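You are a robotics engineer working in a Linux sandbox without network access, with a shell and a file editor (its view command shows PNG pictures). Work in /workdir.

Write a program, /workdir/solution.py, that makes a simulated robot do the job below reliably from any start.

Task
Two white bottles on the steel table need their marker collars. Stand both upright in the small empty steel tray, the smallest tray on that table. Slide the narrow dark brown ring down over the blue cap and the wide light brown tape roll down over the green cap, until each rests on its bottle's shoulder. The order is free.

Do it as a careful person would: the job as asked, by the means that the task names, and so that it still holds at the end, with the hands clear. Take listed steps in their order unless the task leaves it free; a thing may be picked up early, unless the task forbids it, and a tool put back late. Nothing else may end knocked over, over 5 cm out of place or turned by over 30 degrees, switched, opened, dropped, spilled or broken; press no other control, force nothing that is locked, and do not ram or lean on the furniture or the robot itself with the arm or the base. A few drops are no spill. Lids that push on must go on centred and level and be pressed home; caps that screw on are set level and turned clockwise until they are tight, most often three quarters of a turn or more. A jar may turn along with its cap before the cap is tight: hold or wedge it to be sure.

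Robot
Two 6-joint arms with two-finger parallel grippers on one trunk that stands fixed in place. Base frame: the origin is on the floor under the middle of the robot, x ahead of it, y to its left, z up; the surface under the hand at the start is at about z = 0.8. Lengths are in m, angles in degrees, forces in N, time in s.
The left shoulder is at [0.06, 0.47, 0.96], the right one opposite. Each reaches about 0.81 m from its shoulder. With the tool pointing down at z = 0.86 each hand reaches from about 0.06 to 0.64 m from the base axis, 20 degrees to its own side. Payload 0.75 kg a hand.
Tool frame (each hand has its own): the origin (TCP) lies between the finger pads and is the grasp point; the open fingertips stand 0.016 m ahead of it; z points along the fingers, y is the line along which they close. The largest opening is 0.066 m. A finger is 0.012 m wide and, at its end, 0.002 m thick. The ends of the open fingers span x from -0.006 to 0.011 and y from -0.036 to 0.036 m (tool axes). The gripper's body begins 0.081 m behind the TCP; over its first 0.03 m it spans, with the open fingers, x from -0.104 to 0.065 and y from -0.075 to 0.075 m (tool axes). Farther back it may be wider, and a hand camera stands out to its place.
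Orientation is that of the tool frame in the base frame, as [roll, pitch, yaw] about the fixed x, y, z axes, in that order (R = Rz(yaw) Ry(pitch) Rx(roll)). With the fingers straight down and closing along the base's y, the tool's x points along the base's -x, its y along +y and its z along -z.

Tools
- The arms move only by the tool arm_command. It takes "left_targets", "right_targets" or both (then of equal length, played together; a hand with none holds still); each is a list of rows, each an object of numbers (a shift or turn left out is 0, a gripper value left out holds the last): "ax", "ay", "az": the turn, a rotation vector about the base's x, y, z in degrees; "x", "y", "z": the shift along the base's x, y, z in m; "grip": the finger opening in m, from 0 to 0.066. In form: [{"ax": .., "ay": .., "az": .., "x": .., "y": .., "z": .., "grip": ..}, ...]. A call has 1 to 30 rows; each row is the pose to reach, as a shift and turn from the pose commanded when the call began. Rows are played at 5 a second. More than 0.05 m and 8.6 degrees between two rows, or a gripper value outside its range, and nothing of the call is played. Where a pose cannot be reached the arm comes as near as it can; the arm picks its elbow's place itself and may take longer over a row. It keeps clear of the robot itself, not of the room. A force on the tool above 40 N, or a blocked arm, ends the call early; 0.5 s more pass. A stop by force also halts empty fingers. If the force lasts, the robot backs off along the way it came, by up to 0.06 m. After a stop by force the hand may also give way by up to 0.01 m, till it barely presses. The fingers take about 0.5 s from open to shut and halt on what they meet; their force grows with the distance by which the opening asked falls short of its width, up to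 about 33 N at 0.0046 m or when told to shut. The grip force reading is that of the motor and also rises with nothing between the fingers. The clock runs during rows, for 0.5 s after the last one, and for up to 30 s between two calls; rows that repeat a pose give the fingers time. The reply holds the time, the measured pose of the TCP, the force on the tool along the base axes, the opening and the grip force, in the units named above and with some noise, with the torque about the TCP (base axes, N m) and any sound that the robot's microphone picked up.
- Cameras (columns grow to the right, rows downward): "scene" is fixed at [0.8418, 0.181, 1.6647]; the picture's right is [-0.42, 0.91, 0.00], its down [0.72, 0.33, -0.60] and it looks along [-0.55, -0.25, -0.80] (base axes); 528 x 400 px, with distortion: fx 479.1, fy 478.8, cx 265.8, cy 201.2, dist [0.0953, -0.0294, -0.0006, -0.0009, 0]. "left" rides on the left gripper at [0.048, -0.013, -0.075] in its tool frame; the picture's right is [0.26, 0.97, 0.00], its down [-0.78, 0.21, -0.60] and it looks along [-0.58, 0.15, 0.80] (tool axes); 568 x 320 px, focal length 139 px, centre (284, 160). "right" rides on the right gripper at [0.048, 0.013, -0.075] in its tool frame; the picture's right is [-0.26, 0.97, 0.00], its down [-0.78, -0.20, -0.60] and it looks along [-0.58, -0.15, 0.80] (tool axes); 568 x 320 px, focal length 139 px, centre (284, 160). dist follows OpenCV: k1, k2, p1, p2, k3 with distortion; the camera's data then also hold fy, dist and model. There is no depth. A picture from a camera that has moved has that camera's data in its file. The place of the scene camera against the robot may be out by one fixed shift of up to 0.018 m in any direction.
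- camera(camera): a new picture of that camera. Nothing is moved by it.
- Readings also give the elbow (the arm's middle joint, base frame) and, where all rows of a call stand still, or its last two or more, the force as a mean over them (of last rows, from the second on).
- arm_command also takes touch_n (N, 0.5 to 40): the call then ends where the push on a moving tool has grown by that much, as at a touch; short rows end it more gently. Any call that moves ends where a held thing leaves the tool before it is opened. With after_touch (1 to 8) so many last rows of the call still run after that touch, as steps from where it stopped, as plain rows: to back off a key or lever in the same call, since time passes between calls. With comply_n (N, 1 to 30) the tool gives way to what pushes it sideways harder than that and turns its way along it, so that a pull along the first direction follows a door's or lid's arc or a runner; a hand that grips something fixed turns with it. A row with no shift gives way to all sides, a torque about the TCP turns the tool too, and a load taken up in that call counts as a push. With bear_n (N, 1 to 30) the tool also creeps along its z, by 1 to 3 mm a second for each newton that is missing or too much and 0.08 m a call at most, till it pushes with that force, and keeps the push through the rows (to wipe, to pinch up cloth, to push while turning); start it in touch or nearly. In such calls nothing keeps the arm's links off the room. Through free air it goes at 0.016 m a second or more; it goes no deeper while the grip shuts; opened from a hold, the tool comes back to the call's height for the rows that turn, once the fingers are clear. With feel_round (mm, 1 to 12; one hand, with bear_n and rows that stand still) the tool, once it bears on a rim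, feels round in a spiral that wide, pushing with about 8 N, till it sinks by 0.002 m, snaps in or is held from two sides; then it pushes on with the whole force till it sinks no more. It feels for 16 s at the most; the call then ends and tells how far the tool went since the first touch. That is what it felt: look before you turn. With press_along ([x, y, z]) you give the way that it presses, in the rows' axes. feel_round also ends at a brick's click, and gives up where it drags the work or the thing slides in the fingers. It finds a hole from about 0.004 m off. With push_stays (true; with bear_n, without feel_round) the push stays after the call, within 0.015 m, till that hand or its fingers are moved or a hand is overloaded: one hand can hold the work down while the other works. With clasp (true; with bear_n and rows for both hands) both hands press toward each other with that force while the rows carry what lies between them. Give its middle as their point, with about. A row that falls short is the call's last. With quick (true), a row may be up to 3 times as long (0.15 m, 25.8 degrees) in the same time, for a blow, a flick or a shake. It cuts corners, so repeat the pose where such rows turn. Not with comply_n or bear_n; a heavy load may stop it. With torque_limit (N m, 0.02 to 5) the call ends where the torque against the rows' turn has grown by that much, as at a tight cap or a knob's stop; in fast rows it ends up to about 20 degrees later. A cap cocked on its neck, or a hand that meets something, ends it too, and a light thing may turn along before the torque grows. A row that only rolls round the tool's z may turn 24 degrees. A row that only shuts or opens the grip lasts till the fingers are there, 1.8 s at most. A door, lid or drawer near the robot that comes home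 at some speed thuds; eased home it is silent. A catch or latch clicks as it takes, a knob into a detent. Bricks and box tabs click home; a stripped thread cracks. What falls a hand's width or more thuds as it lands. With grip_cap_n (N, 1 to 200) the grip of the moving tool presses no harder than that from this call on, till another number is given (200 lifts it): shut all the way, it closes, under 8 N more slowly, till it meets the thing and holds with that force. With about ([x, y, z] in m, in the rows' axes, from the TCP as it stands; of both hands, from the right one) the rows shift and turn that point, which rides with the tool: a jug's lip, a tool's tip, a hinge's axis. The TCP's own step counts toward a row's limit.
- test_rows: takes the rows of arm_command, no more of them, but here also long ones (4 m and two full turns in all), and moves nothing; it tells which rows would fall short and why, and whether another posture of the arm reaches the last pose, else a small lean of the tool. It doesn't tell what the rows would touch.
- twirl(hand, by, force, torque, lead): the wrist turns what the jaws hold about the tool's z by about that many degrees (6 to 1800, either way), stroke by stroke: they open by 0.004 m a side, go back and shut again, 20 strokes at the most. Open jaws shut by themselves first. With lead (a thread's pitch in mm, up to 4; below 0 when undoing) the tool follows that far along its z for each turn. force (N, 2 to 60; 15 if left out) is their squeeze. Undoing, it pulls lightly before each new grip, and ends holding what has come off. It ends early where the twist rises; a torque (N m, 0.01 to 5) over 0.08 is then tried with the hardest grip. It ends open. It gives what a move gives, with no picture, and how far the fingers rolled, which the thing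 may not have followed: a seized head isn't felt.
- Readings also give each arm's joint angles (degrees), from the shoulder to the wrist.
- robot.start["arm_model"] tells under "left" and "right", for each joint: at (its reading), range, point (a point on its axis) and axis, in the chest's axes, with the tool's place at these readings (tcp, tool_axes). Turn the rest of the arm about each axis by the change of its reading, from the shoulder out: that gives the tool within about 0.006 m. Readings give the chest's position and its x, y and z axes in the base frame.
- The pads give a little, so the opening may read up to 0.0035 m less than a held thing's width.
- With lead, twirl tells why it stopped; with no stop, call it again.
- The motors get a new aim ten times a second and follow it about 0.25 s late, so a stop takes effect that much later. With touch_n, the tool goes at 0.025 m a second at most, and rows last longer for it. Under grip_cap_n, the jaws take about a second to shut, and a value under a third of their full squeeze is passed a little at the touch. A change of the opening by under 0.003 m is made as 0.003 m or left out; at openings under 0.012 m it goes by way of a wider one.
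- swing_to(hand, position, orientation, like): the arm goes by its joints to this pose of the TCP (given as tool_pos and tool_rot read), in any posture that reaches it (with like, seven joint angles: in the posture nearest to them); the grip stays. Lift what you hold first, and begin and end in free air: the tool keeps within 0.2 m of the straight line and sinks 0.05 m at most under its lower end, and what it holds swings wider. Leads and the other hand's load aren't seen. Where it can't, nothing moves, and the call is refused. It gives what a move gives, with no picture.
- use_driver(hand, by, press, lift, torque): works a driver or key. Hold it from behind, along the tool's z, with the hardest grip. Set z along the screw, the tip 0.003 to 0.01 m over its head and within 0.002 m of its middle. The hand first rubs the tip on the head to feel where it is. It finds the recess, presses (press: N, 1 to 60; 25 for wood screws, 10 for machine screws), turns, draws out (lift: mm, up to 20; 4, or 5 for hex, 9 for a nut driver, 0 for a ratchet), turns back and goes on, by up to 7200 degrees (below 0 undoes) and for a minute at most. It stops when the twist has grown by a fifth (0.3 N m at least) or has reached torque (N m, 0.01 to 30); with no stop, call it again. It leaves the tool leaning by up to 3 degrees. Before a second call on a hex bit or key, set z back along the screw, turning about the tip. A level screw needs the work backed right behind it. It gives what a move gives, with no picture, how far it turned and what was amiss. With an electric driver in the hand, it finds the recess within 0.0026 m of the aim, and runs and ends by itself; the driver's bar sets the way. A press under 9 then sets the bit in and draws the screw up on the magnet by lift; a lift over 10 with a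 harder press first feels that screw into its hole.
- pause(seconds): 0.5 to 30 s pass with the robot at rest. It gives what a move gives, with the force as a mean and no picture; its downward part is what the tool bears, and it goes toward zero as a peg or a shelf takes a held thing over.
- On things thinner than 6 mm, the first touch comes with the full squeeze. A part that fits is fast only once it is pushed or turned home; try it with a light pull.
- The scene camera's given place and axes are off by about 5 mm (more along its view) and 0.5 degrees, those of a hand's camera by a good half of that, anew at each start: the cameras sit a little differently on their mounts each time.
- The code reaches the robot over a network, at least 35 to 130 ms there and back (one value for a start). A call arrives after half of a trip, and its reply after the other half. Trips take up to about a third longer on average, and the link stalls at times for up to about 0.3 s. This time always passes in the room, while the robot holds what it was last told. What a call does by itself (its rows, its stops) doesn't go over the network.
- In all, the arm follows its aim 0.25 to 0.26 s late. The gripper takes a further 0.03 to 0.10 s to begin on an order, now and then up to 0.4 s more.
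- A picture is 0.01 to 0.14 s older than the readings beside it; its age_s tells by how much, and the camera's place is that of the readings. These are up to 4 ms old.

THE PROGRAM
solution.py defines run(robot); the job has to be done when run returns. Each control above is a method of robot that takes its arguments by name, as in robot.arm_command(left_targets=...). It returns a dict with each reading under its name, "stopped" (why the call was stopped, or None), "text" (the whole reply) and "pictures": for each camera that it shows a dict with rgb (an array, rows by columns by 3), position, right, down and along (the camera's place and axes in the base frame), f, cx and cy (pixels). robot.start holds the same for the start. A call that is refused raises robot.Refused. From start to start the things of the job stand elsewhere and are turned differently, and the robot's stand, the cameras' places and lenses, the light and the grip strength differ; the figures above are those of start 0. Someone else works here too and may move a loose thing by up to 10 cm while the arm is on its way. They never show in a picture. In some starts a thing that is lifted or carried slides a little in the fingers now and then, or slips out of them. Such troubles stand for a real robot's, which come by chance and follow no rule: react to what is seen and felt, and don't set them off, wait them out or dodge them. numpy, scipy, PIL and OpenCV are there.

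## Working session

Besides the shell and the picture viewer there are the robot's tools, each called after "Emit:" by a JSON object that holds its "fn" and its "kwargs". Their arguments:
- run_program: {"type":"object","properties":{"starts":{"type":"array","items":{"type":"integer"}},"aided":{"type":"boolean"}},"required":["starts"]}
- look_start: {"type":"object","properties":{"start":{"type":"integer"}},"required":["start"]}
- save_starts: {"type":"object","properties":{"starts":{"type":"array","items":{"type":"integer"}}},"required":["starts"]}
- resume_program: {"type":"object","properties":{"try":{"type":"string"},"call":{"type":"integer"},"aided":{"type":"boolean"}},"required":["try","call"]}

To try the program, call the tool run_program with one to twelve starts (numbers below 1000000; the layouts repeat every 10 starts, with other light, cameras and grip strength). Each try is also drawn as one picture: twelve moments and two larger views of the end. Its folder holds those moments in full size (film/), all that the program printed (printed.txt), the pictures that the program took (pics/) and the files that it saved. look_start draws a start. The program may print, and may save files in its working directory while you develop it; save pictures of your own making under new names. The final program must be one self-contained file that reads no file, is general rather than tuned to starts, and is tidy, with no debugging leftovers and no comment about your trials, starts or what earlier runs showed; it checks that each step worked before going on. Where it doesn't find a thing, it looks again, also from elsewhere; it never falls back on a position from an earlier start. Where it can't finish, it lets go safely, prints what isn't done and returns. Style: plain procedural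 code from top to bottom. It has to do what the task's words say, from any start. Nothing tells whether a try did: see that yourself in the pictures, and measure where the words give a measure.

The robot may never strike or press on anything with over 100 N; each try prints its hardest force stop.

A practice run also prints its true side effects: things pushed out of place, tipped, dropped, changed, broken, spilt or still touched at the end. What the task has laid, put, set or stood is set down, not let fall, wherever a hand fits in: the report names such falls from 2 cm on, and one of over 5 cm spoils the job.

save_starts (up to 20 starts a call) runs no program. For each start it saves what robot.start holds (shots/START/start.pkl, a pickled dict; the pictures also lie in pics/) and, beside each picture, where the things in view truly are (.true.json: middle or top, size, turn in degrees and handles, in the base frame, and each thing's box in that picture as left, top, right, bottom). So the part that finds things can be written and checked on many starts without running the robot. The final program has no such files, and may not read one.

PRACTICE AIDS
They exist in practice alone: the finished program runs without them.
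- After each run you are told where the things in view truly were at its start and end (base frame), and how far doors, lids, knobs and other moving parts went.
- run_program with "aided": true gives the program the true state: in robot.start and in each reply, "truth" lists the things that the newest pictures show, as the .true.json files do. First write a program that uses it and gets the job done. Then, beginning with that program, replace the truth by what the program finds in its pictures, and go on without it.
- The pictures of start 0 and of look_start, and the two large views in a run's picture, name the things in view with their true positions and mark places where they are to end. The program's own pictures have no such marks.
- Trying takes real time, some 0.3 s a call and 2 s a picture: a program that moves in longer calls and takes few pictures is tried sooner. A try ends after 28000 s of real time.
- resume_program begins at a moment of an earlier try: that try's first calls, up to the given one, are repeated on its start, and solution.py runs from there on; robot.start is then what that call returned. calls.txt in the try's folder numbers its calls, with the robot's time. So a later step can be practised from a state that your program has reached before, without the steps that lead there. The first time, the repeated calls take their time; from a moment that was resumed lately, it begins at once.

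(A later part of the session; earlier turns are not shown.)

```bash
cd /workdir && sed -n 850,1270p solution.py
```

```text
    """The height of a carried thing's top: a bottle just clears the tray's rim, a ring the bottles."""
    below = TRAY_FLOOR + THINGS["blue"]["height"] if name in COLLARS else TRAY_RIM
    return TABLE_Z + below + 0.02 + THINGS[name]["height"]


def beside_cap(name, side, frame):
    """From above a cap to where a held ring leaves it in plain view."""
    return side * (THINGS[name]["radius"] + 0.036) * unit(flat(frame[:, 1]))


def way_in(frame, axis):
    """The side from which the fingers come to a thing."""
    return way_out(frame) if axis[2] == 1.0 else -frame[:, 2]


def jaws_across(frame, axis):
    """These tool axes, rolled the shorter way till the jaws close square to an axis."""
    across = np.cross(frame[:, 2], axis)
    across = unit(across * np.sign(across @ frame[:, 1]) + 0.05 * frame[:, 1])
    return np.column_stack([np.cross(across, frame[:, 2]), across, frame[:, 2]])


def raising(grasp, last_frame, top, axis):
    """Tool poses that raise a thing about its lowest edge: a ring turns with the hand, a bottle swivels in it."""
    thing, frame, poses = THINGS[grasp["name"]], last_frame, []
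    edge = top - thing["height"] * axis + thing["body"] * unit(np.cross(axis, np.cross(axis, UP)))
    for part in np.linspace(1, 0, int(np.ceil(angle_between(axis, UP) / 16)) + 1):
        lift = turn_onto(axis, UP, part)
        frame = turn_onto(UP, lift @ axis) @ last_frame if thing["bore"] else jaws_across(frame, lift @ axis)
        poses.insert(0, (edge + lift @ (top - edge) - grasp_offset(grasp, frame, lift @ axis), frame))
    return poses


def clearance(state, points, apart_from):
    """How far each point lies from the tray's rim, the robot's base and the known things."""
    outside = np.abs(tray_coordinates(state, points)[:, :2]) - TRAY_HALF + 0.01
    gaps = [np.maximum(np.abs(outside.max(axis=1)) - 0.01, points[:, 2] - TABLE_Z - TRAY_RIM),
            np.maximum(points[:, 0] - BASE_FRONT, points[:, 2] - BASE_TOP)]
    for name in set(state["axes"]) - {"tray", apart_from}:
        thing, offsets = THINGS[name], points - place_of(state, name)
        along = offsets @ state["axes"][name]
        radial = np.sqrt(np.abs(np.sum(offsets ** 2, axis=1) - along ** 2))
        gaps += [np.maximum.reduce([radial - radius, along + drop, -along - thing["height"]])
                 for radius, drop in ((thing["radius"], 0.0), (thing["body"], 0.035))]
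    return np.min(gaps, axis=0)


def strain(state, hand, tcp, frame, name):
    """How awkward a pose is: stretched, cramped, with a straight or rolled wrist, or close to other things."""
    angles, twists = posture(hand, tcp, frame)
    reach = tcp - HAND_LENGTH * frame[:, 2] - SHOULDERS[hand]
    finger = np.vstack(FINGER_PARTS) + [0, approach_opening(name, tcp) / 2, 0]
    points = tcp + np.vstack([GRIPPER_BODY, finger, finger * [1, -1, 1]]) @ frame.T
    gaps = np.minimum(clearance(state, points, name), points[:, 2] - TABLE_Z)
    weight, stretch = THINGS[name]["weight"], np.linalg.norm(reach)
    excess = [(stretch - 0.53) / 0.012,
              (stretch - 0.577 + 0.0055 * weight) / 0.003,
              (0.19 - np.linalg.norm(flat(reach))) / 0.02,
              (26 + 1.8 * weight * ramp(stretch, 0.5, 0.55) - angles[3]) / 3,
              (angles[3] - 112) / 3,
              (angle_between(twists[2, :3], twists[3, :3]) - 50) / 25,
              (angle_between(twists[3, :3], frame[:, 1]) - 100) / 15,
              (abs(frame[2, 1]) - 0.15) / 0.15,
              (0.03 - gaps[:len(GRIPPER_BODY)].min()) / 0.006,
              (0.015 - gaps[len(GRIPPER_BODY):].min()) / 0.004 * (not on_a_bottle(name, tcp))]
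    return np.sum(np.maximum(excess, 0) ** 2)


def best_pose_above(state, grasp, top, axis=UP):
    """The least cost at which a grasp takes or leaves a thing here, and the tool's pose with the thing lifted."""
    name, reach = grasp["name"], top - SHOULDERS[grasp["hand"]]
    tilted, outward = axis[2] < 1.0, np.degrees(np.arctan2(reach[1], reach[0]))
    swings = np.arange(-90, 91, 15)
    if tilted:
        swings = np.arange(-180, 180, 15) + (np.degrees(np.arctan2(axis[1], axis[0])) - outward) % 15
    best = (np.inf, None)
    for swing in sorted(swings, key=abs):
        frame = tool_frame(outward + swing, grasp["lean"])
        cost = turning = (swing / (150 if tilted else 50)) ** 2
        if cost >= min(best[0], MAX_STRAIN):
            break
        poses = raising(grasp, frame, top, axis)
        hand_over_body = np.array([frame[:, 2], -poses[0][1] @ unit(CAMERA_PLACE)]) @ axis - [0.25, 0.55]
        cost = turning = turning + np.sum(np.maximum(hand_over_body / 0.04, 0) ** 2)
        above = at_height(poses[-1][0], carry_height(name) - grasp_offset(grasp, frame, UP)[2])
        hover = poses[0][0] + HOVER * way_in(poses[0][1], axis)
        stations = [(above, frame), (hover, poses[0][1])] + poses
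        if tilted:
            stations.append((at_height(hover, TRAVEL_Z), poses[0][1]))
        if on_a_bottle(name, top):
            stations.append((above + beside_cap(name, grasp["side"], frame), frame))
        for station in stations:
            if cost < min(best[0], MAX_STRAIN):
                cost = max(cost, turning + strain(state, grasp["hand"], *station, name))
        if cost < min(best[0], MAX_STRAIN):
            best = (cost, (above, frame))
    return best


def passage(state, hand, first, last, name):
    """The highest strain on the straight way between two poses of the tool."""
    way = Rotation.from_matrix(last[1] @ first[1].T).as_rotvec(degrees=True)
    return max(strain(state, hand, first[0] + part * (last[0] - first[0]), turn(part * way) @ first[1], name)
               for part in np.linspace(0.2, 0.8, 5))


def plan_grasp(state, name, top, axis, goal):
    """The hand, lean and side of a ring with which a thing in this pose is best brought to a goal."""
    poses = [(top, axis)]
    if name in COLLARS and axis[2] < 0.3:
        poses.append((top - RING_HEIGHT * axis, -axis))
    best = dict(cost=np.inf)
    for hand, camera_side in zip(HANDS, (-1, 1)):
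        sides, steepest, scale = ((camera_side, -camera_side), 45, 15) if name in COLLARS else ((0,), 65, 30)
        for side, lean, pose in product(sides, range(10, steepest + 1, 5), poses):
            grasp = dict(name=name, hand=hand, side=side, lean=lean, pose=pose)
            cost, ends = ((lean - 15) / scale) ** 2 + (side == -camera_side), []
            for end in ((goal, UP), pose):
                if cost < best["cost"]:
                    extra, above = best_pose_above(state, grasp, *end)
                    cost, ends = cost + extra, ends + [above]
            if cost < best["cost"]:
                cost += passage(state, hand, *ends, name)
            if cost < best["cost"]:
                best = dict(grasp, cost=cost, frame=ends[1][1])
    return best


def goal_of(state, name):
    """Where a thing's top is to end: a ring's on its bottle, a bottle's in the tray, with room for its collar."""
    if name in COLLARS:
        return seat_of(state, name)
    along, across = turn([0, 0, state["tray_yaw"]]).T[:2]
    middle = at_height(place_of(state, "tray"), TABLE_Z + TRAY_FLOOR + THINGS[name]["height"])
    along, across = along * np.sign(along[1]), -across * np.sign(across[0])
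    places = np.array([middle + a * along + b * across for a in (0.07, -0.07, 0.08, -0.08) for b in (0.036, -0.036)])
    costs = np.linalg.norm(places - places[0 if name == "blue" else 2], axis=1)
    for other in set(state["axes"]) - {"tray", name}:
        if in_tray(state, place_of(state, other)):
            costs += 20 * np.maximum(0.125 - np.linalg.norm(flat(places - place_of(state, other)), axis=1), 0)
    return places[costs.argmin()]


def free_places(state, name, near):
    """Places on the table where a thing can stand well clear of all else, the nearest first."""
    places = np.array([(x, y, TABLE_Z + 0.02) for x in state["table_from"] + np.arange(0.03, 0.2, 0.03)
                       for y in np.arange(-0.39, 0.4, 0.03)])
    places = places[clearance(state, places, name) > THINGS[name]["body"] + 0.035]
    places = [at_height(place, TABLE_Z + THINGS[name]["height"]) for place in places if not in_tray(state, place)]
    return sorted(places, key=lambda place: np.linalg.norm(flat(place - near)))


def choose_grasp(state, name):
    """A grasp to bring a thing to its goal or else to a stopover, from where another grasp does."""
    top, axis, goal = place_of(state, name), state["axes"][name], goal_of(state, name)
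    best = dict(plan_grasp(state, name, top, axis, goal), stopover=None)
    between = np.array([state["table_from"], 0.0, 0.0])
    for place in free_places(state, name, between)[:6:2] + free_places(state, name, top)[:1]:
        if best["cost"] > 12 and not (upright(state, name) and np.linalg.norm(place - top) < 0.05):
            grasp = dict(plan_grasp(state, name, top, axis, place), stopover=place)
            grasp["cost"] += 10 + plan_grasp(state, name, place, UP, goal)["cost"]
            best = min(best, grasp, key=lambda option: option["cost"])
    if not np.isfinite(best["cost"]):
        raise RuntimeError("no hand can take it")
    return best


def way_round(state, hand, frame, source, goal):
    """A place to pass, if any is needed, so that a carried bottle keeps clear of the other things."""
    name = state[hand]["holds"]
    foot = cylinder(-THINGS[name]["height"] * UP, UP, THINGS[name]["body"] + 0.03, 0.0)
    best = (np.inf, [])
    for shift in sorted(np.linspace(-0.2, 0.2, 11), key=abs):
        for part in (0.5, 0.25, 0.75, 0.0, 1.0):
            via = source + part * (goal - source) + shift * unit(np.cross(goal - source, UP))
            cost = 20 * abs(shift) + strain(state, hand, via - frame @ state[hand]["offset"], frame, name) / 3
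            for end in (source, goal):
                swept = (np.linspace(via, end, 20)[:, None] + foot).reshape(-1, 3)
                overlap = np.maximum(-clearance(state, swept, name), 0).reshape(20, -1).max(axis=1)
                cost += np.mean((overlap / 0.001) ** 2) * np.linalg.norm(via - end)
            if cost < best[0]:
                best = (cost, [via] if abs(shift) > 0.01 else [])
    return best[1]


# ---------------------------------------------------------------- handling

def held_top(state, hand):
    tcp, frame = true_pose(state, hand)
    return tcp + frame @ state[hand]["offset"]


def held_tilt(state, hand, frame):
    return angle_between(frame @ state[hand]["axis"], UP)


def look_at_held(state, hand):
    """Measure how the held thing lies in the fingers; the view, with that thing marked as hiding."""
    arm, view = state[hand], look(state, hand)
    thing = THINGS[arm["holds"]]
    tcp, frame = true_pose(state, hand)
    from_tool = dict(view, position=(view["position"] - tcp) @ frame, axes=view["axes"] @ frame)
    offset, axis, share = fit_held(from_tool, arm["holds"], arm["offset"], arm["axis"])
    if share > 0.3:
        arm.update(offset=offset, axis=axis)
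    hide(view, cylinder(held_top(state, hand), frame @ arm["axis"], thing["body"], thing["height"]))
    return view


def bring(state, hand, top, frame, step):
    """Move the top of the held thing to a place."""
    move(state, hand, top - frame @ state[hand]["offset"], frame, step)


def close_in(state, grasp):
    """Bring the open fingers round a thing in steps, each checked by the hand's camera."""
    name, hand = grasp["name"], grasp["hand"]
    top, axis = grasp["pose"]
    if not upright(state, name):
        set_place(state, name, top, 0.01, axis)
    frame = raising(grasp, grasp["frame"], top, axis)[0][1]
    offset, out, width = grasp_offset(grasp, frame, axis), way_in(frame, axis), approach_opening(name, top)
    hover = top - offset + HOVER * out
    if hover[2] < TRAVEL_Z - 0.015:
        move(state, hand, at_height(hover, TRAVEL_Z), frame, 0.04)
    for height, step, within, tolerance in APPROACH:
        for _ in range(3):
            move(state, hand, place_of(state, name) - offset + height * out, frame, step, width)
            if not (spot if upright(state, name) else follow)(state, look(state, hand), name, within):
                raise RuntimeError("it is no longer where it was")
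            miss = np.linalg.norm(place_of(state, name) - offset + height * out - true_pose(state, hand)[0])
            if miss < tolerance:
                break
        if miss > 2 * tolerance:
            raise RuntimeError("the fingers could not be lined up with it")


def pick_up(state, grasp):
    """Grip a thing, raise it upright if it has fallen, and lift it."""
    name, hand = grasp["name"], grasp["hand"]
    close_in(state, grasp)
    swivels = name not in COLLARS and not upright(state, name)
    set_grip(state, hand, 0.0, SWIVEL_GRIP if swivels else FULL_GRIP)
    if not grips(state, hand, name):
        set_grip(state, hand, approach_opening(name, place_of(state, name)))
        raise RuntimeError("the fingers missed it")
    frame = grasp["frame"]
    state[hand].update(holds=name, offset=grasp_offset(grasp, frame, UP) @ frame, axis=UP @ frame)
    if swivels:
        for pose in raising(grasp, frame, place_of(state, name), grasp["pose"][1])[1:]:
            move(state, hand, *pose, 0.01)
        set_grip(state, hand, 0.0)
    elif upright(state, name):
        frame = true_pose(state, hand)[1]
    bring(state, hand, at_height(held_top(state, hand), carry_height(name)), frame, 0.018)
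    look_at_held(state, hand)


def levelled(state, hand, frame, tops):
    """These tool axes, turned to hold the thing at these places as level as the arm allows, and their cost."""
    arm, options = state[hand], []
    for part in np.linspace(0, 0.9, 7):
        turned = turn_onto(frame @ arm["axis"], UP, part) @ frame
        cost = max(strain(state, hand, top - turned @ arm["offset"], turned, arm["holds"]) for top in tops)
        options.append((turned, cost + (held_tilt(state, hand, turned) / 2) ** 2))
    return min(options, key=lambda option: option[1])


def carry(state, grasp, goal, beside=False):
    """Carry the held thing to above a goal, or beside that, as level as the arm allows; the tool's axes there."""
    name, hand = grasp["name"], grasp["hand"]
    above = at_height(goal, carry_height(name))
    planned = best_pose_above(state, grasp, goal)[1]
    if planned is None:
        raise RuntimeError("its place is out of reach")
    options = []
    for swing in (0, -15, 15, -30, 30):
        swung = turn(swing * UP) @ planned[1]
        stop = above + beside * beside_cap(name, grasp["side"], swung)
        frame, cost = levelled(state, hand, swung, (goal, above, stop))
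        options.append((cost + (swing / 15) ** 2, stop, frame))
    _, stop, frame = min(options, key=lambda option: option[0])
    if name not in COLLARS:
        for place in way_round(state, hand, frame, at_height(held_top(state, hand), above[2]), above):
            bring(state, hand, place, frame, 0.012)
    bring(state, hand, stop, frame, 0.02 if name in COLLARS else 0.012)
    return frame


def let_go(state, hand, height):
    """Open the fingers just clear of the thing, draw them out and see that it stays."""
    name, state[hand]["holds"] = state[hand]["holds"], None
    set_place(state, name, at_height(held_top(state, hand), height), 0.01)
    tcp, frame = true_pose(state, hand)
    set_grip(state, hand, wall(name) + 0.009 if name in COLLARS else OPEN)
    move(state, hand, tcp + 0.06 * way_out(frame), frame, 0.012)
    if not spot(state, look(state, hand), name, 0.03):
        raise RuntimeError("it did not stay as it was put")


def stand_down(state, grasp, place=None):
    """Stand the held thing at a place on the table or else at its place in the tray."""
    name, hand = grasp["name"], grasp["hand"]
    for tilt_limit in (6, 10, 18, 18):
        frame = carry(state, grasp, goal_of(state, name) if place is None else place)
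        look_at_held(state, hand)
        spot_tray(state, look(state, "scene"))
        goal = goal_of(state, name) if place is None else place
        if np.linalg.norm(flat(goal - held_top(state, hand))) < 0.015 and held_tilt(state, hand, frame) < tilt_limit:
            break
    else:
        raise RuntimeError("it could not be brought over its place")
    bring(state, hand, goal + 0.012 * UP, frame, 0.01)
    bring(state, hand, goal - 0.005 * UP, frame, 0.006)
    look_at_held(state, hand)
    if held_top(state, hand)[2] > goal[2] + 0.015:
        raise RuntimeError("it came to rest on something")
    let_go(state, hand, goal[2])


def slide_on(state, grasp):
    """Hold the ring beside its cap, measure both, and lower it level and in checked steps onto the shoulder."""
    name, hand = grasp["name"], grasp["hand"]
    tilt_limit = 7 + state["failures"][name]
    for _ in range(4):
        frame = carry(state, grasp, goal_of(state, name), True)
        expected = goal_of(state, name)
        if not spot(state, look_at_held(state, hand), COLLARS[name], 0.05):
            spot(state, look(state, "scene"), COLLARS[name], 0.12)
            continue
        goal = goal_of(state, name)
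        if np.linalg.norm(goal - expected) > 0.015 or held_tilt(state, hand, frame) > tilt_limit:
            continue
        bring(state, hand, at_height(goal, carry_height(name)), frame, 0.015)
        for height in (RING_HEIGHT + 0.012, 0.025, -0.004):
            frame = levelled(state, hand, frame, (goal + height * UP, goal))[0]
            bring(state, hand, goal + height * UP, frame, 0.008)
            look_at_held(state, hand)
            caught = held_top(state, hand)[2] > goal[2] + max(height, 0) + 0.01 and height < RING_HEIGHT
            if caught or held_tilt(state, hand, frame) > tilt_limit + 2:
                break
        else:
            let_go(state, hand, goal[2])
            return
        bring(state, hand, at_height(goal, carry_height(name)), frame, 0.012)
    raise RuntimeError("it could not be lined up with the cap")


def give_way(state, grasp):
    """Set down what the hand still holds, at a free place or else right below, and park the hand."""
    name, hand = grasp["name"], grasp["hand"]
    for attempt in range(5):
        try:
            if state[hand]["holds"]:
                top, frame = held_top(state, hand), true_pose(state, hand)[1]
                places = free_places(state, name, top)[:30:3]
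                if places and attempt < 2:
                    bring(state, hand, at_height(top, carry_height(name)), frame, 0.012)
                    stand_down(state, grasp, min(places, key=lambda place: best_pose_above(state, grasp, place)[0]))
                else:
                    with suppress(RuntimeError):
                        bring(state, hand, at_height(top, standing_height(state, name, top)), frame, 0.006)
                    if state[hand]["holds"]:
                        let_go(state, hand, standing_height(state, name, top))
            park(state, hand)
            return
        except (RuntimeError, state["robot"].Refused) as trouble:
            print(f"While clearing the {hand} hand: {trouble}.")
    raise RuntimeError(f"the {hand} hand cannot be parked")


def handle(state, name):
    """One go at bringing a thing to its goal, or to a stopover on the way there."""
    grasp = None
    try:
        grasp = choose_grasp(state, name)
        pick_up(state, grasp)
        if grasp["stopover"] is None and name in COLLARS:
            slide_on(state, grasp)
        else:
            stand_down(state, grasp, grasp["stopover"])
        if grasp["stopover"] is None:
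            state["done"].add(name)
    except (RuntimeError, state["robot"].Refused) as trouble:
        print(f"The {THINGS[name]['title']}: {trouble}.")
        state["failures"][name] += 1
        state["doubted"].add(name)
    if grasp:
        give_way(state, grasp)


def work(state):
    """Look at the table and handle the next thing, till nothing more can be done."""
    for hand in HANDS:
        park(state, hand)
        look(state, hand)
    for rounds_left in range(MAX_ROUNDS, -1, -1):
        found = survey(state)
        ready = [name for name in ("green", "blue", "wide", "narrow")
                 if name in found - state["done"] and state["failures"][name] < MAX_FAILURES
                 and (COLLARS[name] in state["done"] if name in COLLARS else "tray" in found)]
        if not ready or not rounds_left:
            return
        if state["table_from"] is None:
            state["table_from"] = min(place_of(state, name)[0] for name in found)
        handle(state, min(ready, key=lambda name: state["failures"][name] // 3))


def run(robot):
    state = dict(robot=robot, reading=robot.start, axes={}, tray_yaw=0.0, table_from=None, done=set(), doubted=set(),
                 failures=dict.fromkeys(THINGS, 0), gains={}, mean=np.zeros(33),
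                 cov=np.diag(np.r_[JOINT_ERRORS, JOINT_ERRORS, SCENE_ERRORS, np.ones(15)] ** 2))
    for hand in HANDS:
        state[hand] = dict(play=np.zeros(4), load=0.0, holds=None, mount=None)
    try:
        work(state)
    except (RuntimeError, robot.Refused) as trouble:
        print(f"Giving up: {trouble}.")
    undone = [THINGS[name]["title"] for name in THINGS if name not in state["done"]]
    print("Not done: " + ", ".join(undone) + "." if undone else "Both bottles stand in the tray with their collars on.")
```

Emit:
{"fn": "run_program", "kwargs": {"starts": [40000,40111,40222,40333,40444,40555,40666,40777,40888,40999,41003,41117]}}

```text
start 40000: the program ran to its end; ended at 142 s after 114 calls; force stops 0; side effects: none; picture: runs/050_start40000/film.png
truly, at the start (base frame, m): saline bottle middle [0.438, 0.214, 0.895], turned -86.0 degrees; steel tray top [0.5, -0.003, 0.804], turned -90.0 degrees; nearly spent tape roll middle [0.312, 0.203, 0.824], turned -70.0 degrees; peptone bottle middle [0.565, -0.229, 0.885], turned -85.0 degrees; spare tape roll middle [0.281, -0.219, 0.824], turned 37.0 degrees; steel freezing tray middle [0.5, -0.003, 0.821], turned -90.0 degrees
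truly, at the end (base frame, m): saline bottle middle [0.463, 0.069, 0.899], turned -96.0 degrees; nearly spent tape roll middle [0.462, 0.071, 0.967], turned -29.0 degrees; peptone bottle middle [0.465, -0.077, 0.889], turned -67.0 degrees; spare tape roll middle [0.465, -0.077, 0.954], turned 5.0 degrees
truly, parts that move: third carton left flap turns from 90 (shut) to 0 (open) degrees: -0 at the start, -0 to -0 on the way, -0 at the end; third carton front flap turns from 90 (shut) to 0 (open) degrees: 0 at the start, 0 to 0 on the way, 0 at the end
The wide tape roll: it is no longer where it was.
Both bottles stand in the tray with their collars on.

start 40111: the program ran to its end; ended at 169 s after 134 calls; force stops 0; side effects: none; picture: runs/050_start40111/film.png
truly, at the start (base frame, m): saline bottle middle [0.414, 0.379, 0.895], turned -87.0 degrees; steel tray top [0.536, 0.136, 0.804], turned 100.0 degrees; nearly spent tape roll middle [0.253, 0.389, 0.824], turned 84.0 degrees; peptone bottle middle [0.39, -0.173, 0.885], turned -79.0 degrees; spare tape roll middle [0.269, 0.083, 0.824], turned 100.0 degrees; steel freezing tray middle [0.536, 0.136, 0.821], turned 100.0 degrees; steel cup middle [0.607, 0.484, 0.851], turned 5.0 degrees
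truly, at the end (base frame, m): saline bottle middle [0.489, 0.195, 0.899], turned -105.0 degrees; steel tray top [0.536, 0.136, 0.804], turned 100.0 degrees; nearly spent tape roll middle [0.49, 0.196, 0.967], turned 114.0 degrees; peptone bottle middle [0.516, 0.054, 0.889], turned -35.0 degrees; spare tape roll middle [0.515, 0.054, 0.954], turned -170.0 degrees
truly, parts that move: third carton left flap turns from 90 (shut) to 0 (open) degrees: -0 at the start, -0 to -0 on the way, -0 at the end
The narrow ring: it is no longer where it was.
Both bottles stand in the tray with their collars on.

start 40222: the program ran to its end; ended at 170 s after 135 calls; force stops 0; side effects: none; picture: runs/050_start40222/film.png
truly, at the start (base frame, m): saline bottle middle [0.526, 0.084, 0.895], turned -88.0 degrees; steel tray top [0.611, -0.17, 0.804], turned -91.0 degrees; nearly spent tape roll middle [0.302, -0.12, 0.824], turned -158.0 degrees; peptone bottle middle [0.492, -0.535, 0.885], turned 68.0 degrees; spare tape roll middle [0.317, -0.446, 0.824], turned -74.0 degrees
truly, at the end (base frame, m): saline bottle middle [0.581, -0.102, 0.899], turned -130.0 degrees; steel tray top [0.611, -0.17, 0.804], turned -91.0 degrees; nearly spent tape roll middle [0.578, -0.105, 0.967], turned 135.0 degrees; peptone bottle middle [0.584, -0.236, 0.889], turned 99.0 degrees; spare tape roll middle [0.585, -0.236, 0.954], turned -88.0 degrees
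truly, parts that move: third carton front flap turns from 90 (shut) to 0 (open) degrees: 0 at the start, 0 to 0 on the way, 0 at the end; third carton lid turns from 90 (shut) to 0 (open) degrees: -0 at the start, -0 to -0 on the way, -0 at the end; third carton left flap turns from 90 (shut) to 0 (open) degrees: -0 at the start, -0 to -0 on the way, -0 at the end
The wide tape roll: it is no longer where it was.
Both bottles stand in the tray with their collars on.

start 40333: the program ran to its end; ended at 118 s after 98 calls; force stops 0; side effects: none; picture: runs/050_start40333/film.png
truly, at the start (base frame, m): saline bottle middle [0.314, 0.367, 0.895], turned 6.0 degrees; steel tray top [0.528, 0.05, 0.804], turned 79.0 degrees; nearly spent tape roll middle [0.275, 0.165, 0.824], turned -49.0 degrees; peptone bottle middle [0.465, -0.266, 0.885], turned -12.0 degrees; spare tape roll middle [0.262, -0.059, 0.824], turned 9.0 degrees; steel freezing tray middle [0.528, 0.05, 0.821], turned 79.0 degrees
truly, at the end (base frame, m): saline bottle middle [0.5, 0.132, 0.899], turned 43.0 degrees; steel tray top [0.528, 0.05, 0.804], turned 79.0 degrees; nearly spent tape roll middle [0.502, 0.134, 0.967], turned 9.0 degrees; peptone bottle middle [0.471, -0.007, 0.889], turned 37.0 degrees; spare tape roll middle [0.471, -0.009, 0.954], turned -45.0 degrees; steel cup middle [0.607, 0.462, 0.851], turned 5.0 degrees
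truly, parts that move: third carton left flap turns from 90 (shut) to 0 (open) degrees: -0 at the start, -0 to -0 on the way, -0 at the end; third carton front flap turns from 90 (shut) to 0 (open) degrees: 0 at the start, 0 to 0 on the way, 0 at the end
Both bottles stand in the tray with their collars on.

start 40444: the program ran to its end; ended at 133 s after 115 calls; force stops 0; side effects: none; picture: runs/050_start40444/film.png
truly, at the start (base frame, m): saline bottle middle [0.371, 0.382, 0.895], turned -111.0 degrees; steel tray top [0.527, 0.072, 0.804], turned 97.0 degrees; nearly spent tape roll middle [0.255, 0.164, 0.824], turned -10.0 degrees; peptone bottle middle [0.476, -0.256, 0.885], turned -148.0 degrees; spare tape roll middle [0.271, -0.064, 0.824], turned -80.0 degrees; steel freezing tray middle [0.527, 0.072, 0.821], turned 97.0 degrees
truly, at the end (base frame, m): saline bottle middle [0.476, 0.128, 0.899], turned -136.0 degrees; steel tray top [0.527, 0.072, 0.804], turned 97.0 degrees; nearly spent tape roll middle [0.477, 0.128, 0.967], turned 47.0 degrees; peptone bottle middle [0.5, -0.001, 0.889], turned -159.0 degrees; spare tape roll middle [0.5, -0.003, 0.954], turned -130.0 degrees
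truly, parts that move: third carton left flap turns from 90 (shut) to 0 (open) degrees: -0 at the start, -0 to -0 on the way, -0 at the end; third carton front flap turns from 90 (shut) to 0 (open) degrees: 0 at the start, 0 to 0 on the way, 0 at the end
The bottle with the blue cap: it slipped out of the fingers.
Both bottles stand in the tray with their collars on.

start 40555: the program ran to its end; ended at 147 s after 123 calls; force stops 0; side effects: none; picture: runs/050_start40555/film.png
truly, at the start (base frame, m): saline bottle middle [0.294, 0.22, 0.895], turned 80.0 degrees; steel tray top [0.5, -0.071, 0.804], turned -90.0 degrees; nearly spent tape roll middle [0.284, 0.043, 0.824], turned 105.0 degrees; peptone bottle middle [0.416, -0.315, 0.885], turned 111.0 degrees; spare tape roll middle [0.269, -0.213, 0.824], turned 102.0 degrees; steel freezing tray middle [0.5, -0.071, 0.821], turned -90.0 degrees
truly, at the end (base frame, m): saline bottle middle [0.466, 0.003, 0.899], turned 109.0 degrees; steel tray top [0.5, -0.071, 0.804], turned -90.0 degrees; nearly spent tape roll middle [0.465, 0.005, 0.967], turned 159.0 degrees; peptone bottle middle [0.461, -0.137, 0.889], turned 123.0 degrees; spare tape roll middle [0.462, -0.137, 0.954], turned 44.0 degrees
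truly, parts that move: third carton left flap turns from 90 (shut) to 0 (open) degrees: -0 at the start, -0 to -0 on the way, -0 at the end; third carton front flap turns from 90 (shut) to 0 (open) degrees: 0 at the start, 0 to 0 on the way, 0 at the end
The wide tape roll: it slipped out of the fingers.
Both bottles stand in the tray with their collars on.

start 40666: the program ran to its end; ended at 125 s after 98 calls; force stops 0; side effects: none; picture: runs/050_start40666/film.png
truly, at the start (base frame, m): saline bottle middle [0.307, 0.205, 0.895], turned 38.0 degrees; steel tray top [0.532, -0.065, 0.804], turned 80.0 degrees; nearly spent tape roll middle [0.262, 0.041, 0.824], turned 47.0 degrees; peptone bottle middle [0.474, -0.326, 0.885], turned 166.0 degrees; spare tape roll middle [0.275, -0.29, 0.824], turned 142.0 degrees; steel cup middle [0.607, 0.255, 0.851], turned 5.0 degrees; steel freezing tray middle [0.532, -0.065, 0.821], turned 80.0 degrees
truly, at the end (base frame, m): saline bottle middle [0.518, -0.008, 0.899], turned 55.0 degrees; steel tray top [0.532, -0.065, 0.804], turned 80.0 degrees; nearly spent tape roll middle [0.517, -0.009, 0.967], turned -31.0 degrees; peptone bottle middle [0.481, -0.131, 0.889], turned -173.0 degrees; spare tape roll middle [0.483, -0.131, 0.954], turned 111.0 degrees; third carton front flap middle [0.521, -0.59, 0.802], turned to 0.0 degrees (shut 90.0, open 0.0)
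truly, parts that move: third carton front flap turns from 90 (shut) to 0 (open) degrees: 0 at the start, 0 to 0 on the way, 0 at the end; third carton left flap turns from 90 (shut) to 0 (open) degrees: -0 at the start, -0 to -0 on the way, -0 at the end; third carton lid turns from 90 (shut) to 0 (open) degrees: -0 at the start, -0 to -0 on the way, -0 at the end
Both bottles stand in the tray with their collars on.

start 40777: the program ran to its end; ended at 111 s after 100 calls; force stops 0; side effects: none; picture: runs/050_start40777/film.png
truly, at the start (base frame, m): saline bottle middle [0.457, 0.167, 0.895], turned 147.0 degrees; steel tray top [0.5, -0.126, 0.804], turned -90.0 degrees; nearly spent tape roll middle [0.271, -0.058, 0.824], turned 63.0 degrees; peptone bottle middle [0.458, -0.486, 0.885], turned -10.0 degrees; spare tape roll middle [0.268, -0.225, 0.824], turned 113.0 degrees; steel freezing tray middle [0.5, -0.126, 0.821], turned -90.0 degrees
truly, at the end (base frame, m): saline bottle middle [0.475, -0.056, 0.899], turned 116.0 degrees; steel tray top [0.5, -0.126, 0.804], turned -90.0 degrees; nearly spent tape roll middle [0.474, -0.058, 0.967], turned 87.0 degrees; peptone bottle middle [0.466, -0.2, 0.889], turned 25.0 degrees; spare tape roll middle [0.466, -0.201, 0.954], turned 96.0 degrees
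truly, parts that move: third carton front flap turns from 90 (shut) to 0 (open) degrees: 0 at the start, 0 to 0 on the way, 0 at the end; third carton left flap turns from 90 (shut) to 0 (open) degrees: -0 at the start, -0 to -0 on the way, -0 at the end; third carton lid turns from 90 (shut) to 0 (open) degrees: -0 at the start, -0 to -0 on the way, -0 at the end
Both bottles stand in the tray with their collars on.

start 40888: the program ran to its end; ended at 107 s after 98 calls; force stops 0; side effects: none; picture: runs/050_start40888/film.png
truly, at the start (base frame, m): saline bottle middle [0.381, 0.052, 0.895], turned 102.0 degrees; steel tray top [0.506, -0.175, 0.804], turned -93.0 degrees; nearly spent tape roll middle [0.263, -0.079, 0.824], turned 102.0 degrees; peptone bottle middle [0.373, -0.474, 0.885], turned 147.0 degrees; spare tape roll middle [0.3, -0.27, 0.824], turned -90.0 degrees; steel freezing tray middle [0.506, -0.175, 0.821], turned -93.0 degrees; steel cup middle [0.607, 0.211, 0.851], turned 5.0 degrees
truly, at the end (base frame, m): saline bottle middle [0.478, -0.107, 0.899], turned 70.0 degrees; steel tray top [0.506, -0.175, 0.804], turned -93.0 degrees; nearly spent tape roll middle [0.479, -0.107, 0.967], turned 118.0 degrees; peptone bottle middle [0.467, -0.24, 0.889], turned 177.0 degrees; spare tape roll middle [0.469, -0.24, 0.954], turned -86.0 degrees
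truly, parts that move: third carton front flap turns from 90 (shut) to 0 (open) degrees: 0 at the start, 0 to 0 on the way, 0 at the end; third carton left flap turns from 90 (shut) to 0 (open) degrees: -0 at the start, -0 to -0 on the way, -0 at the end
Both bottles stand in the tray with their collars on.

start 40999: the program ran to its end; ended at 110 s after 98 calls; force stops 0; side effects: none; picture: runs/050_start40999/film.png
truly, at the start (base frame, m): saline bottle middle [0.358, 0.407, 0.895], turned 65.0 degrees; steel tray top [0.506, 0.059, 0.804], turned 87.0 degrees; nearly spent tape roll middle [0.251, 0.236, 0.824], turned 22.0 degrees; peptone bottle middle [0.535, -0.238, 0.885], turned -64.0 degrees; spare tape roll middle [0.278, -0.027, 0.824], turned 58.0 degrees; steel freezing tray middle [0.506, 0.059, 0.821], turned 87.0 degrees
truly, at the end (base frame, m): saline bottle middle [0.472, 0.121, 0.899], turned 38.0 degrees; steel tray top [0.506, 0.059, 0.804], turned 87.0 degrees; nearly spent tape roll middle [0.474, 0.122, 0.967], turned 63.0 degrees; peptone bottle middle [0.462, -0.01, 0.889], turned -42.0 degrees; spare tape roll middle [0.463, -0.01, 0.954], turned 90.0 degrees
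truly, parts that move: third carton left flap turns from 90 (shut) to 0 (open) degrees: -0 at the start, -0 to -0 on the way, -0 at the end
Both bottles stand in the tray with their collars on.

start 41003: the program ran to its end; ended at 139 s after 115 calls; force stops 0; side effects: none; picture: runs/050_start41003/film.png
truly, at the start (base frame, m): saline bottle middle [0.314, 0.367, 0.895], turned 6.0 degrees; steel tray top [0.528, 0.05, 0.804], turned 79.0 degrees; nearly spent tape roll middle [0.275, 0.165, 0.824], turned -49.0 degrees; peptone bottle middle [0.465, -0.266, 0.885], turned -12.0 degrees; spare tape roll middle [0.262, -0.059, 0.824], turned 9.0 degrees; steel freezing tray middle [0.528, 0.05, 0.821], turned 79.0 degrees
truly, at the end (base frame, m): saline bottle middle [0.511, 0.129, 0.899], turned 43.0 degrees; steel tray top [0.528, 0.05, 0.804], turned 79.0 degrees; nearly spent tape roll middle [0.511, 0.13, 0.967], turned 10.0 degrees; peptone bottle middle [0.484, -0.01, 0.889], turned 10.0 degrees; spare tape roll middle [0.485, -0.012, 0.954], turned -37.0 degrees; steel cup middle [0.607, 0.461, 0.851], turned 5.0 degrees
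truly, parts that move: third carton left flap turns from 90 (shut) to 0 (open) degrees: -0 at the start, -0 to -0 on the way, -0 at the end; third carton front flap turns from 90 (shut) to 0 (open) degrees: 0 at the start, 0 to 0 on the way, 0 at the end
The bottle with the blue cap: it slipped out of the fingers.
Both bottles stand in the tray with their collars on.

start 41117: the program ran to its end; ended at 143 s after 114 calls; force stops 0; side effects: none; picture: runs/050_start41117/film.png
truly, at the start (base frame, m): saline bottle middle [0.457, 0.167, 0.895], turned 147.0 degrees; steel tray top [0.5, -0.126, 0.804], turned -90.0 degrees; nearly spent tape roll middle [0.271, -0.058, 0.824], turned 63.0 degrees; peptone bottle middle [0.458, -0.486, 0.885], turned -10.0 degrees; spare tape roll middle [0.268, -0.225, 0.824], turned 113.0 degrees; steel freezing tray middle [0.5, -0.126, 0.821], turned -90.0 degrees
truly, at the end (base frame, m): saline bottle middle [0.471, -0.046, 0.899], turned 146.0 degrees; steel tray top [0.5, -0.126, 0.804], turned -90.0 degrees; nearly spent tape roll middle [0.471, -0.047, 0.967], turned 85.0 degrees; peptone bottle middle [0.463, -0.2, 0.889], turned 26.0 degrees; spare tape roll middle [0.464, -0.2, 0.954], turned 111.0 degrees
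truly, parts that move: third carton front flap turns from 90 (shut) to 0 (open) degrees: 0 at the start, 0 to 0 on the way, 0 at the end; third carton left flap turns from 90 (shut) to 0 (open) degrees: -0 at the start, -0 to -0 on the way, -0 at the end; third carton lid turns from 90 (shut) to 0 (open) degrees: -0 at the start, -0 to -0 on the way, -0 at the end
The wide tape roll: it is no longer where it was.
Both bottles stand in the tray with their collars on.
```

View /workdir/runs/050_start40444/film.png

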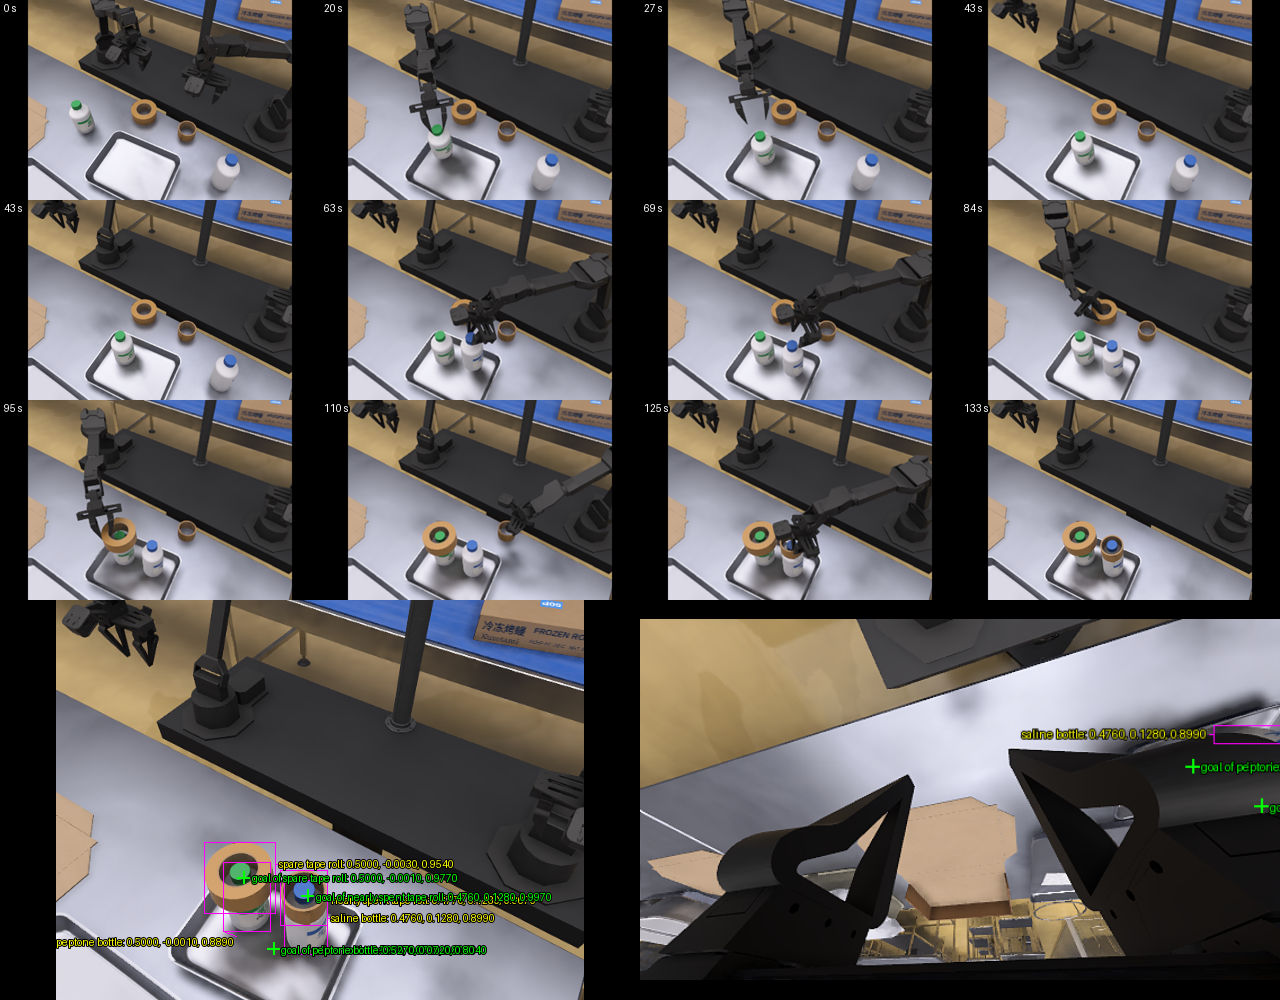

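View /workdir/runs/050_start40222/film.png

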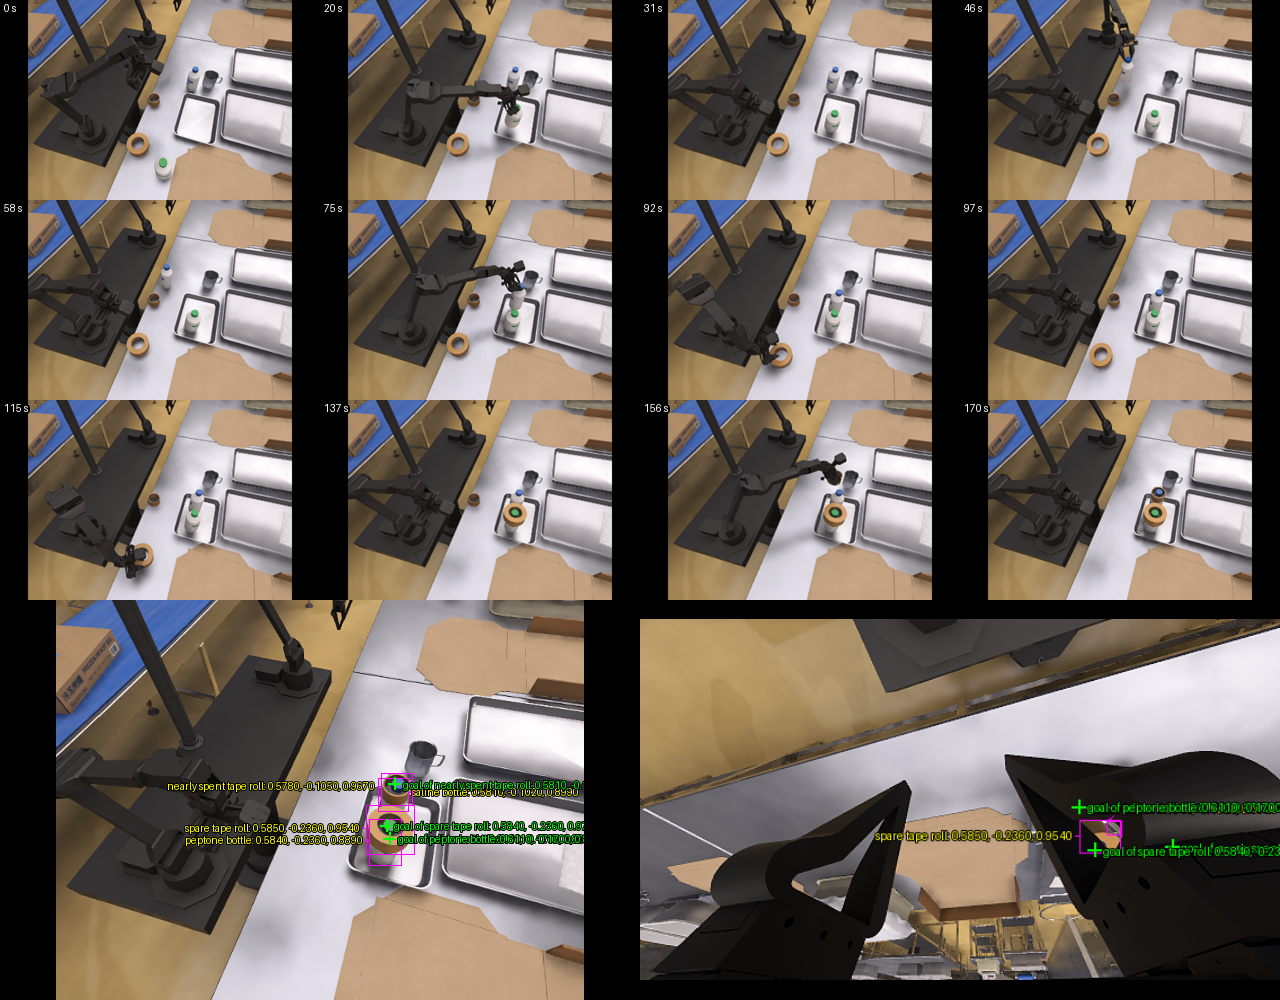

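```bash
cd /workdir && cp solution.py final_v4.py && md5sum solution.py && ls runs/050_start40222 runs/050_start40222/film
```

```text
66c463ce98d552bf997a509826353380  solution.py
runs/050_start40222:
calls.txt
film
film.png
pics
printed.txt
solution.py

runs/050_start40222/film:
00_0s.png
01_20s.png
02_31s.png
03_46s.png
04_58s.png
05_75s.png
06_92s.png
07_97s.png
08_115s.png
09_137s.png
10_156s.png
11_170s.png
```

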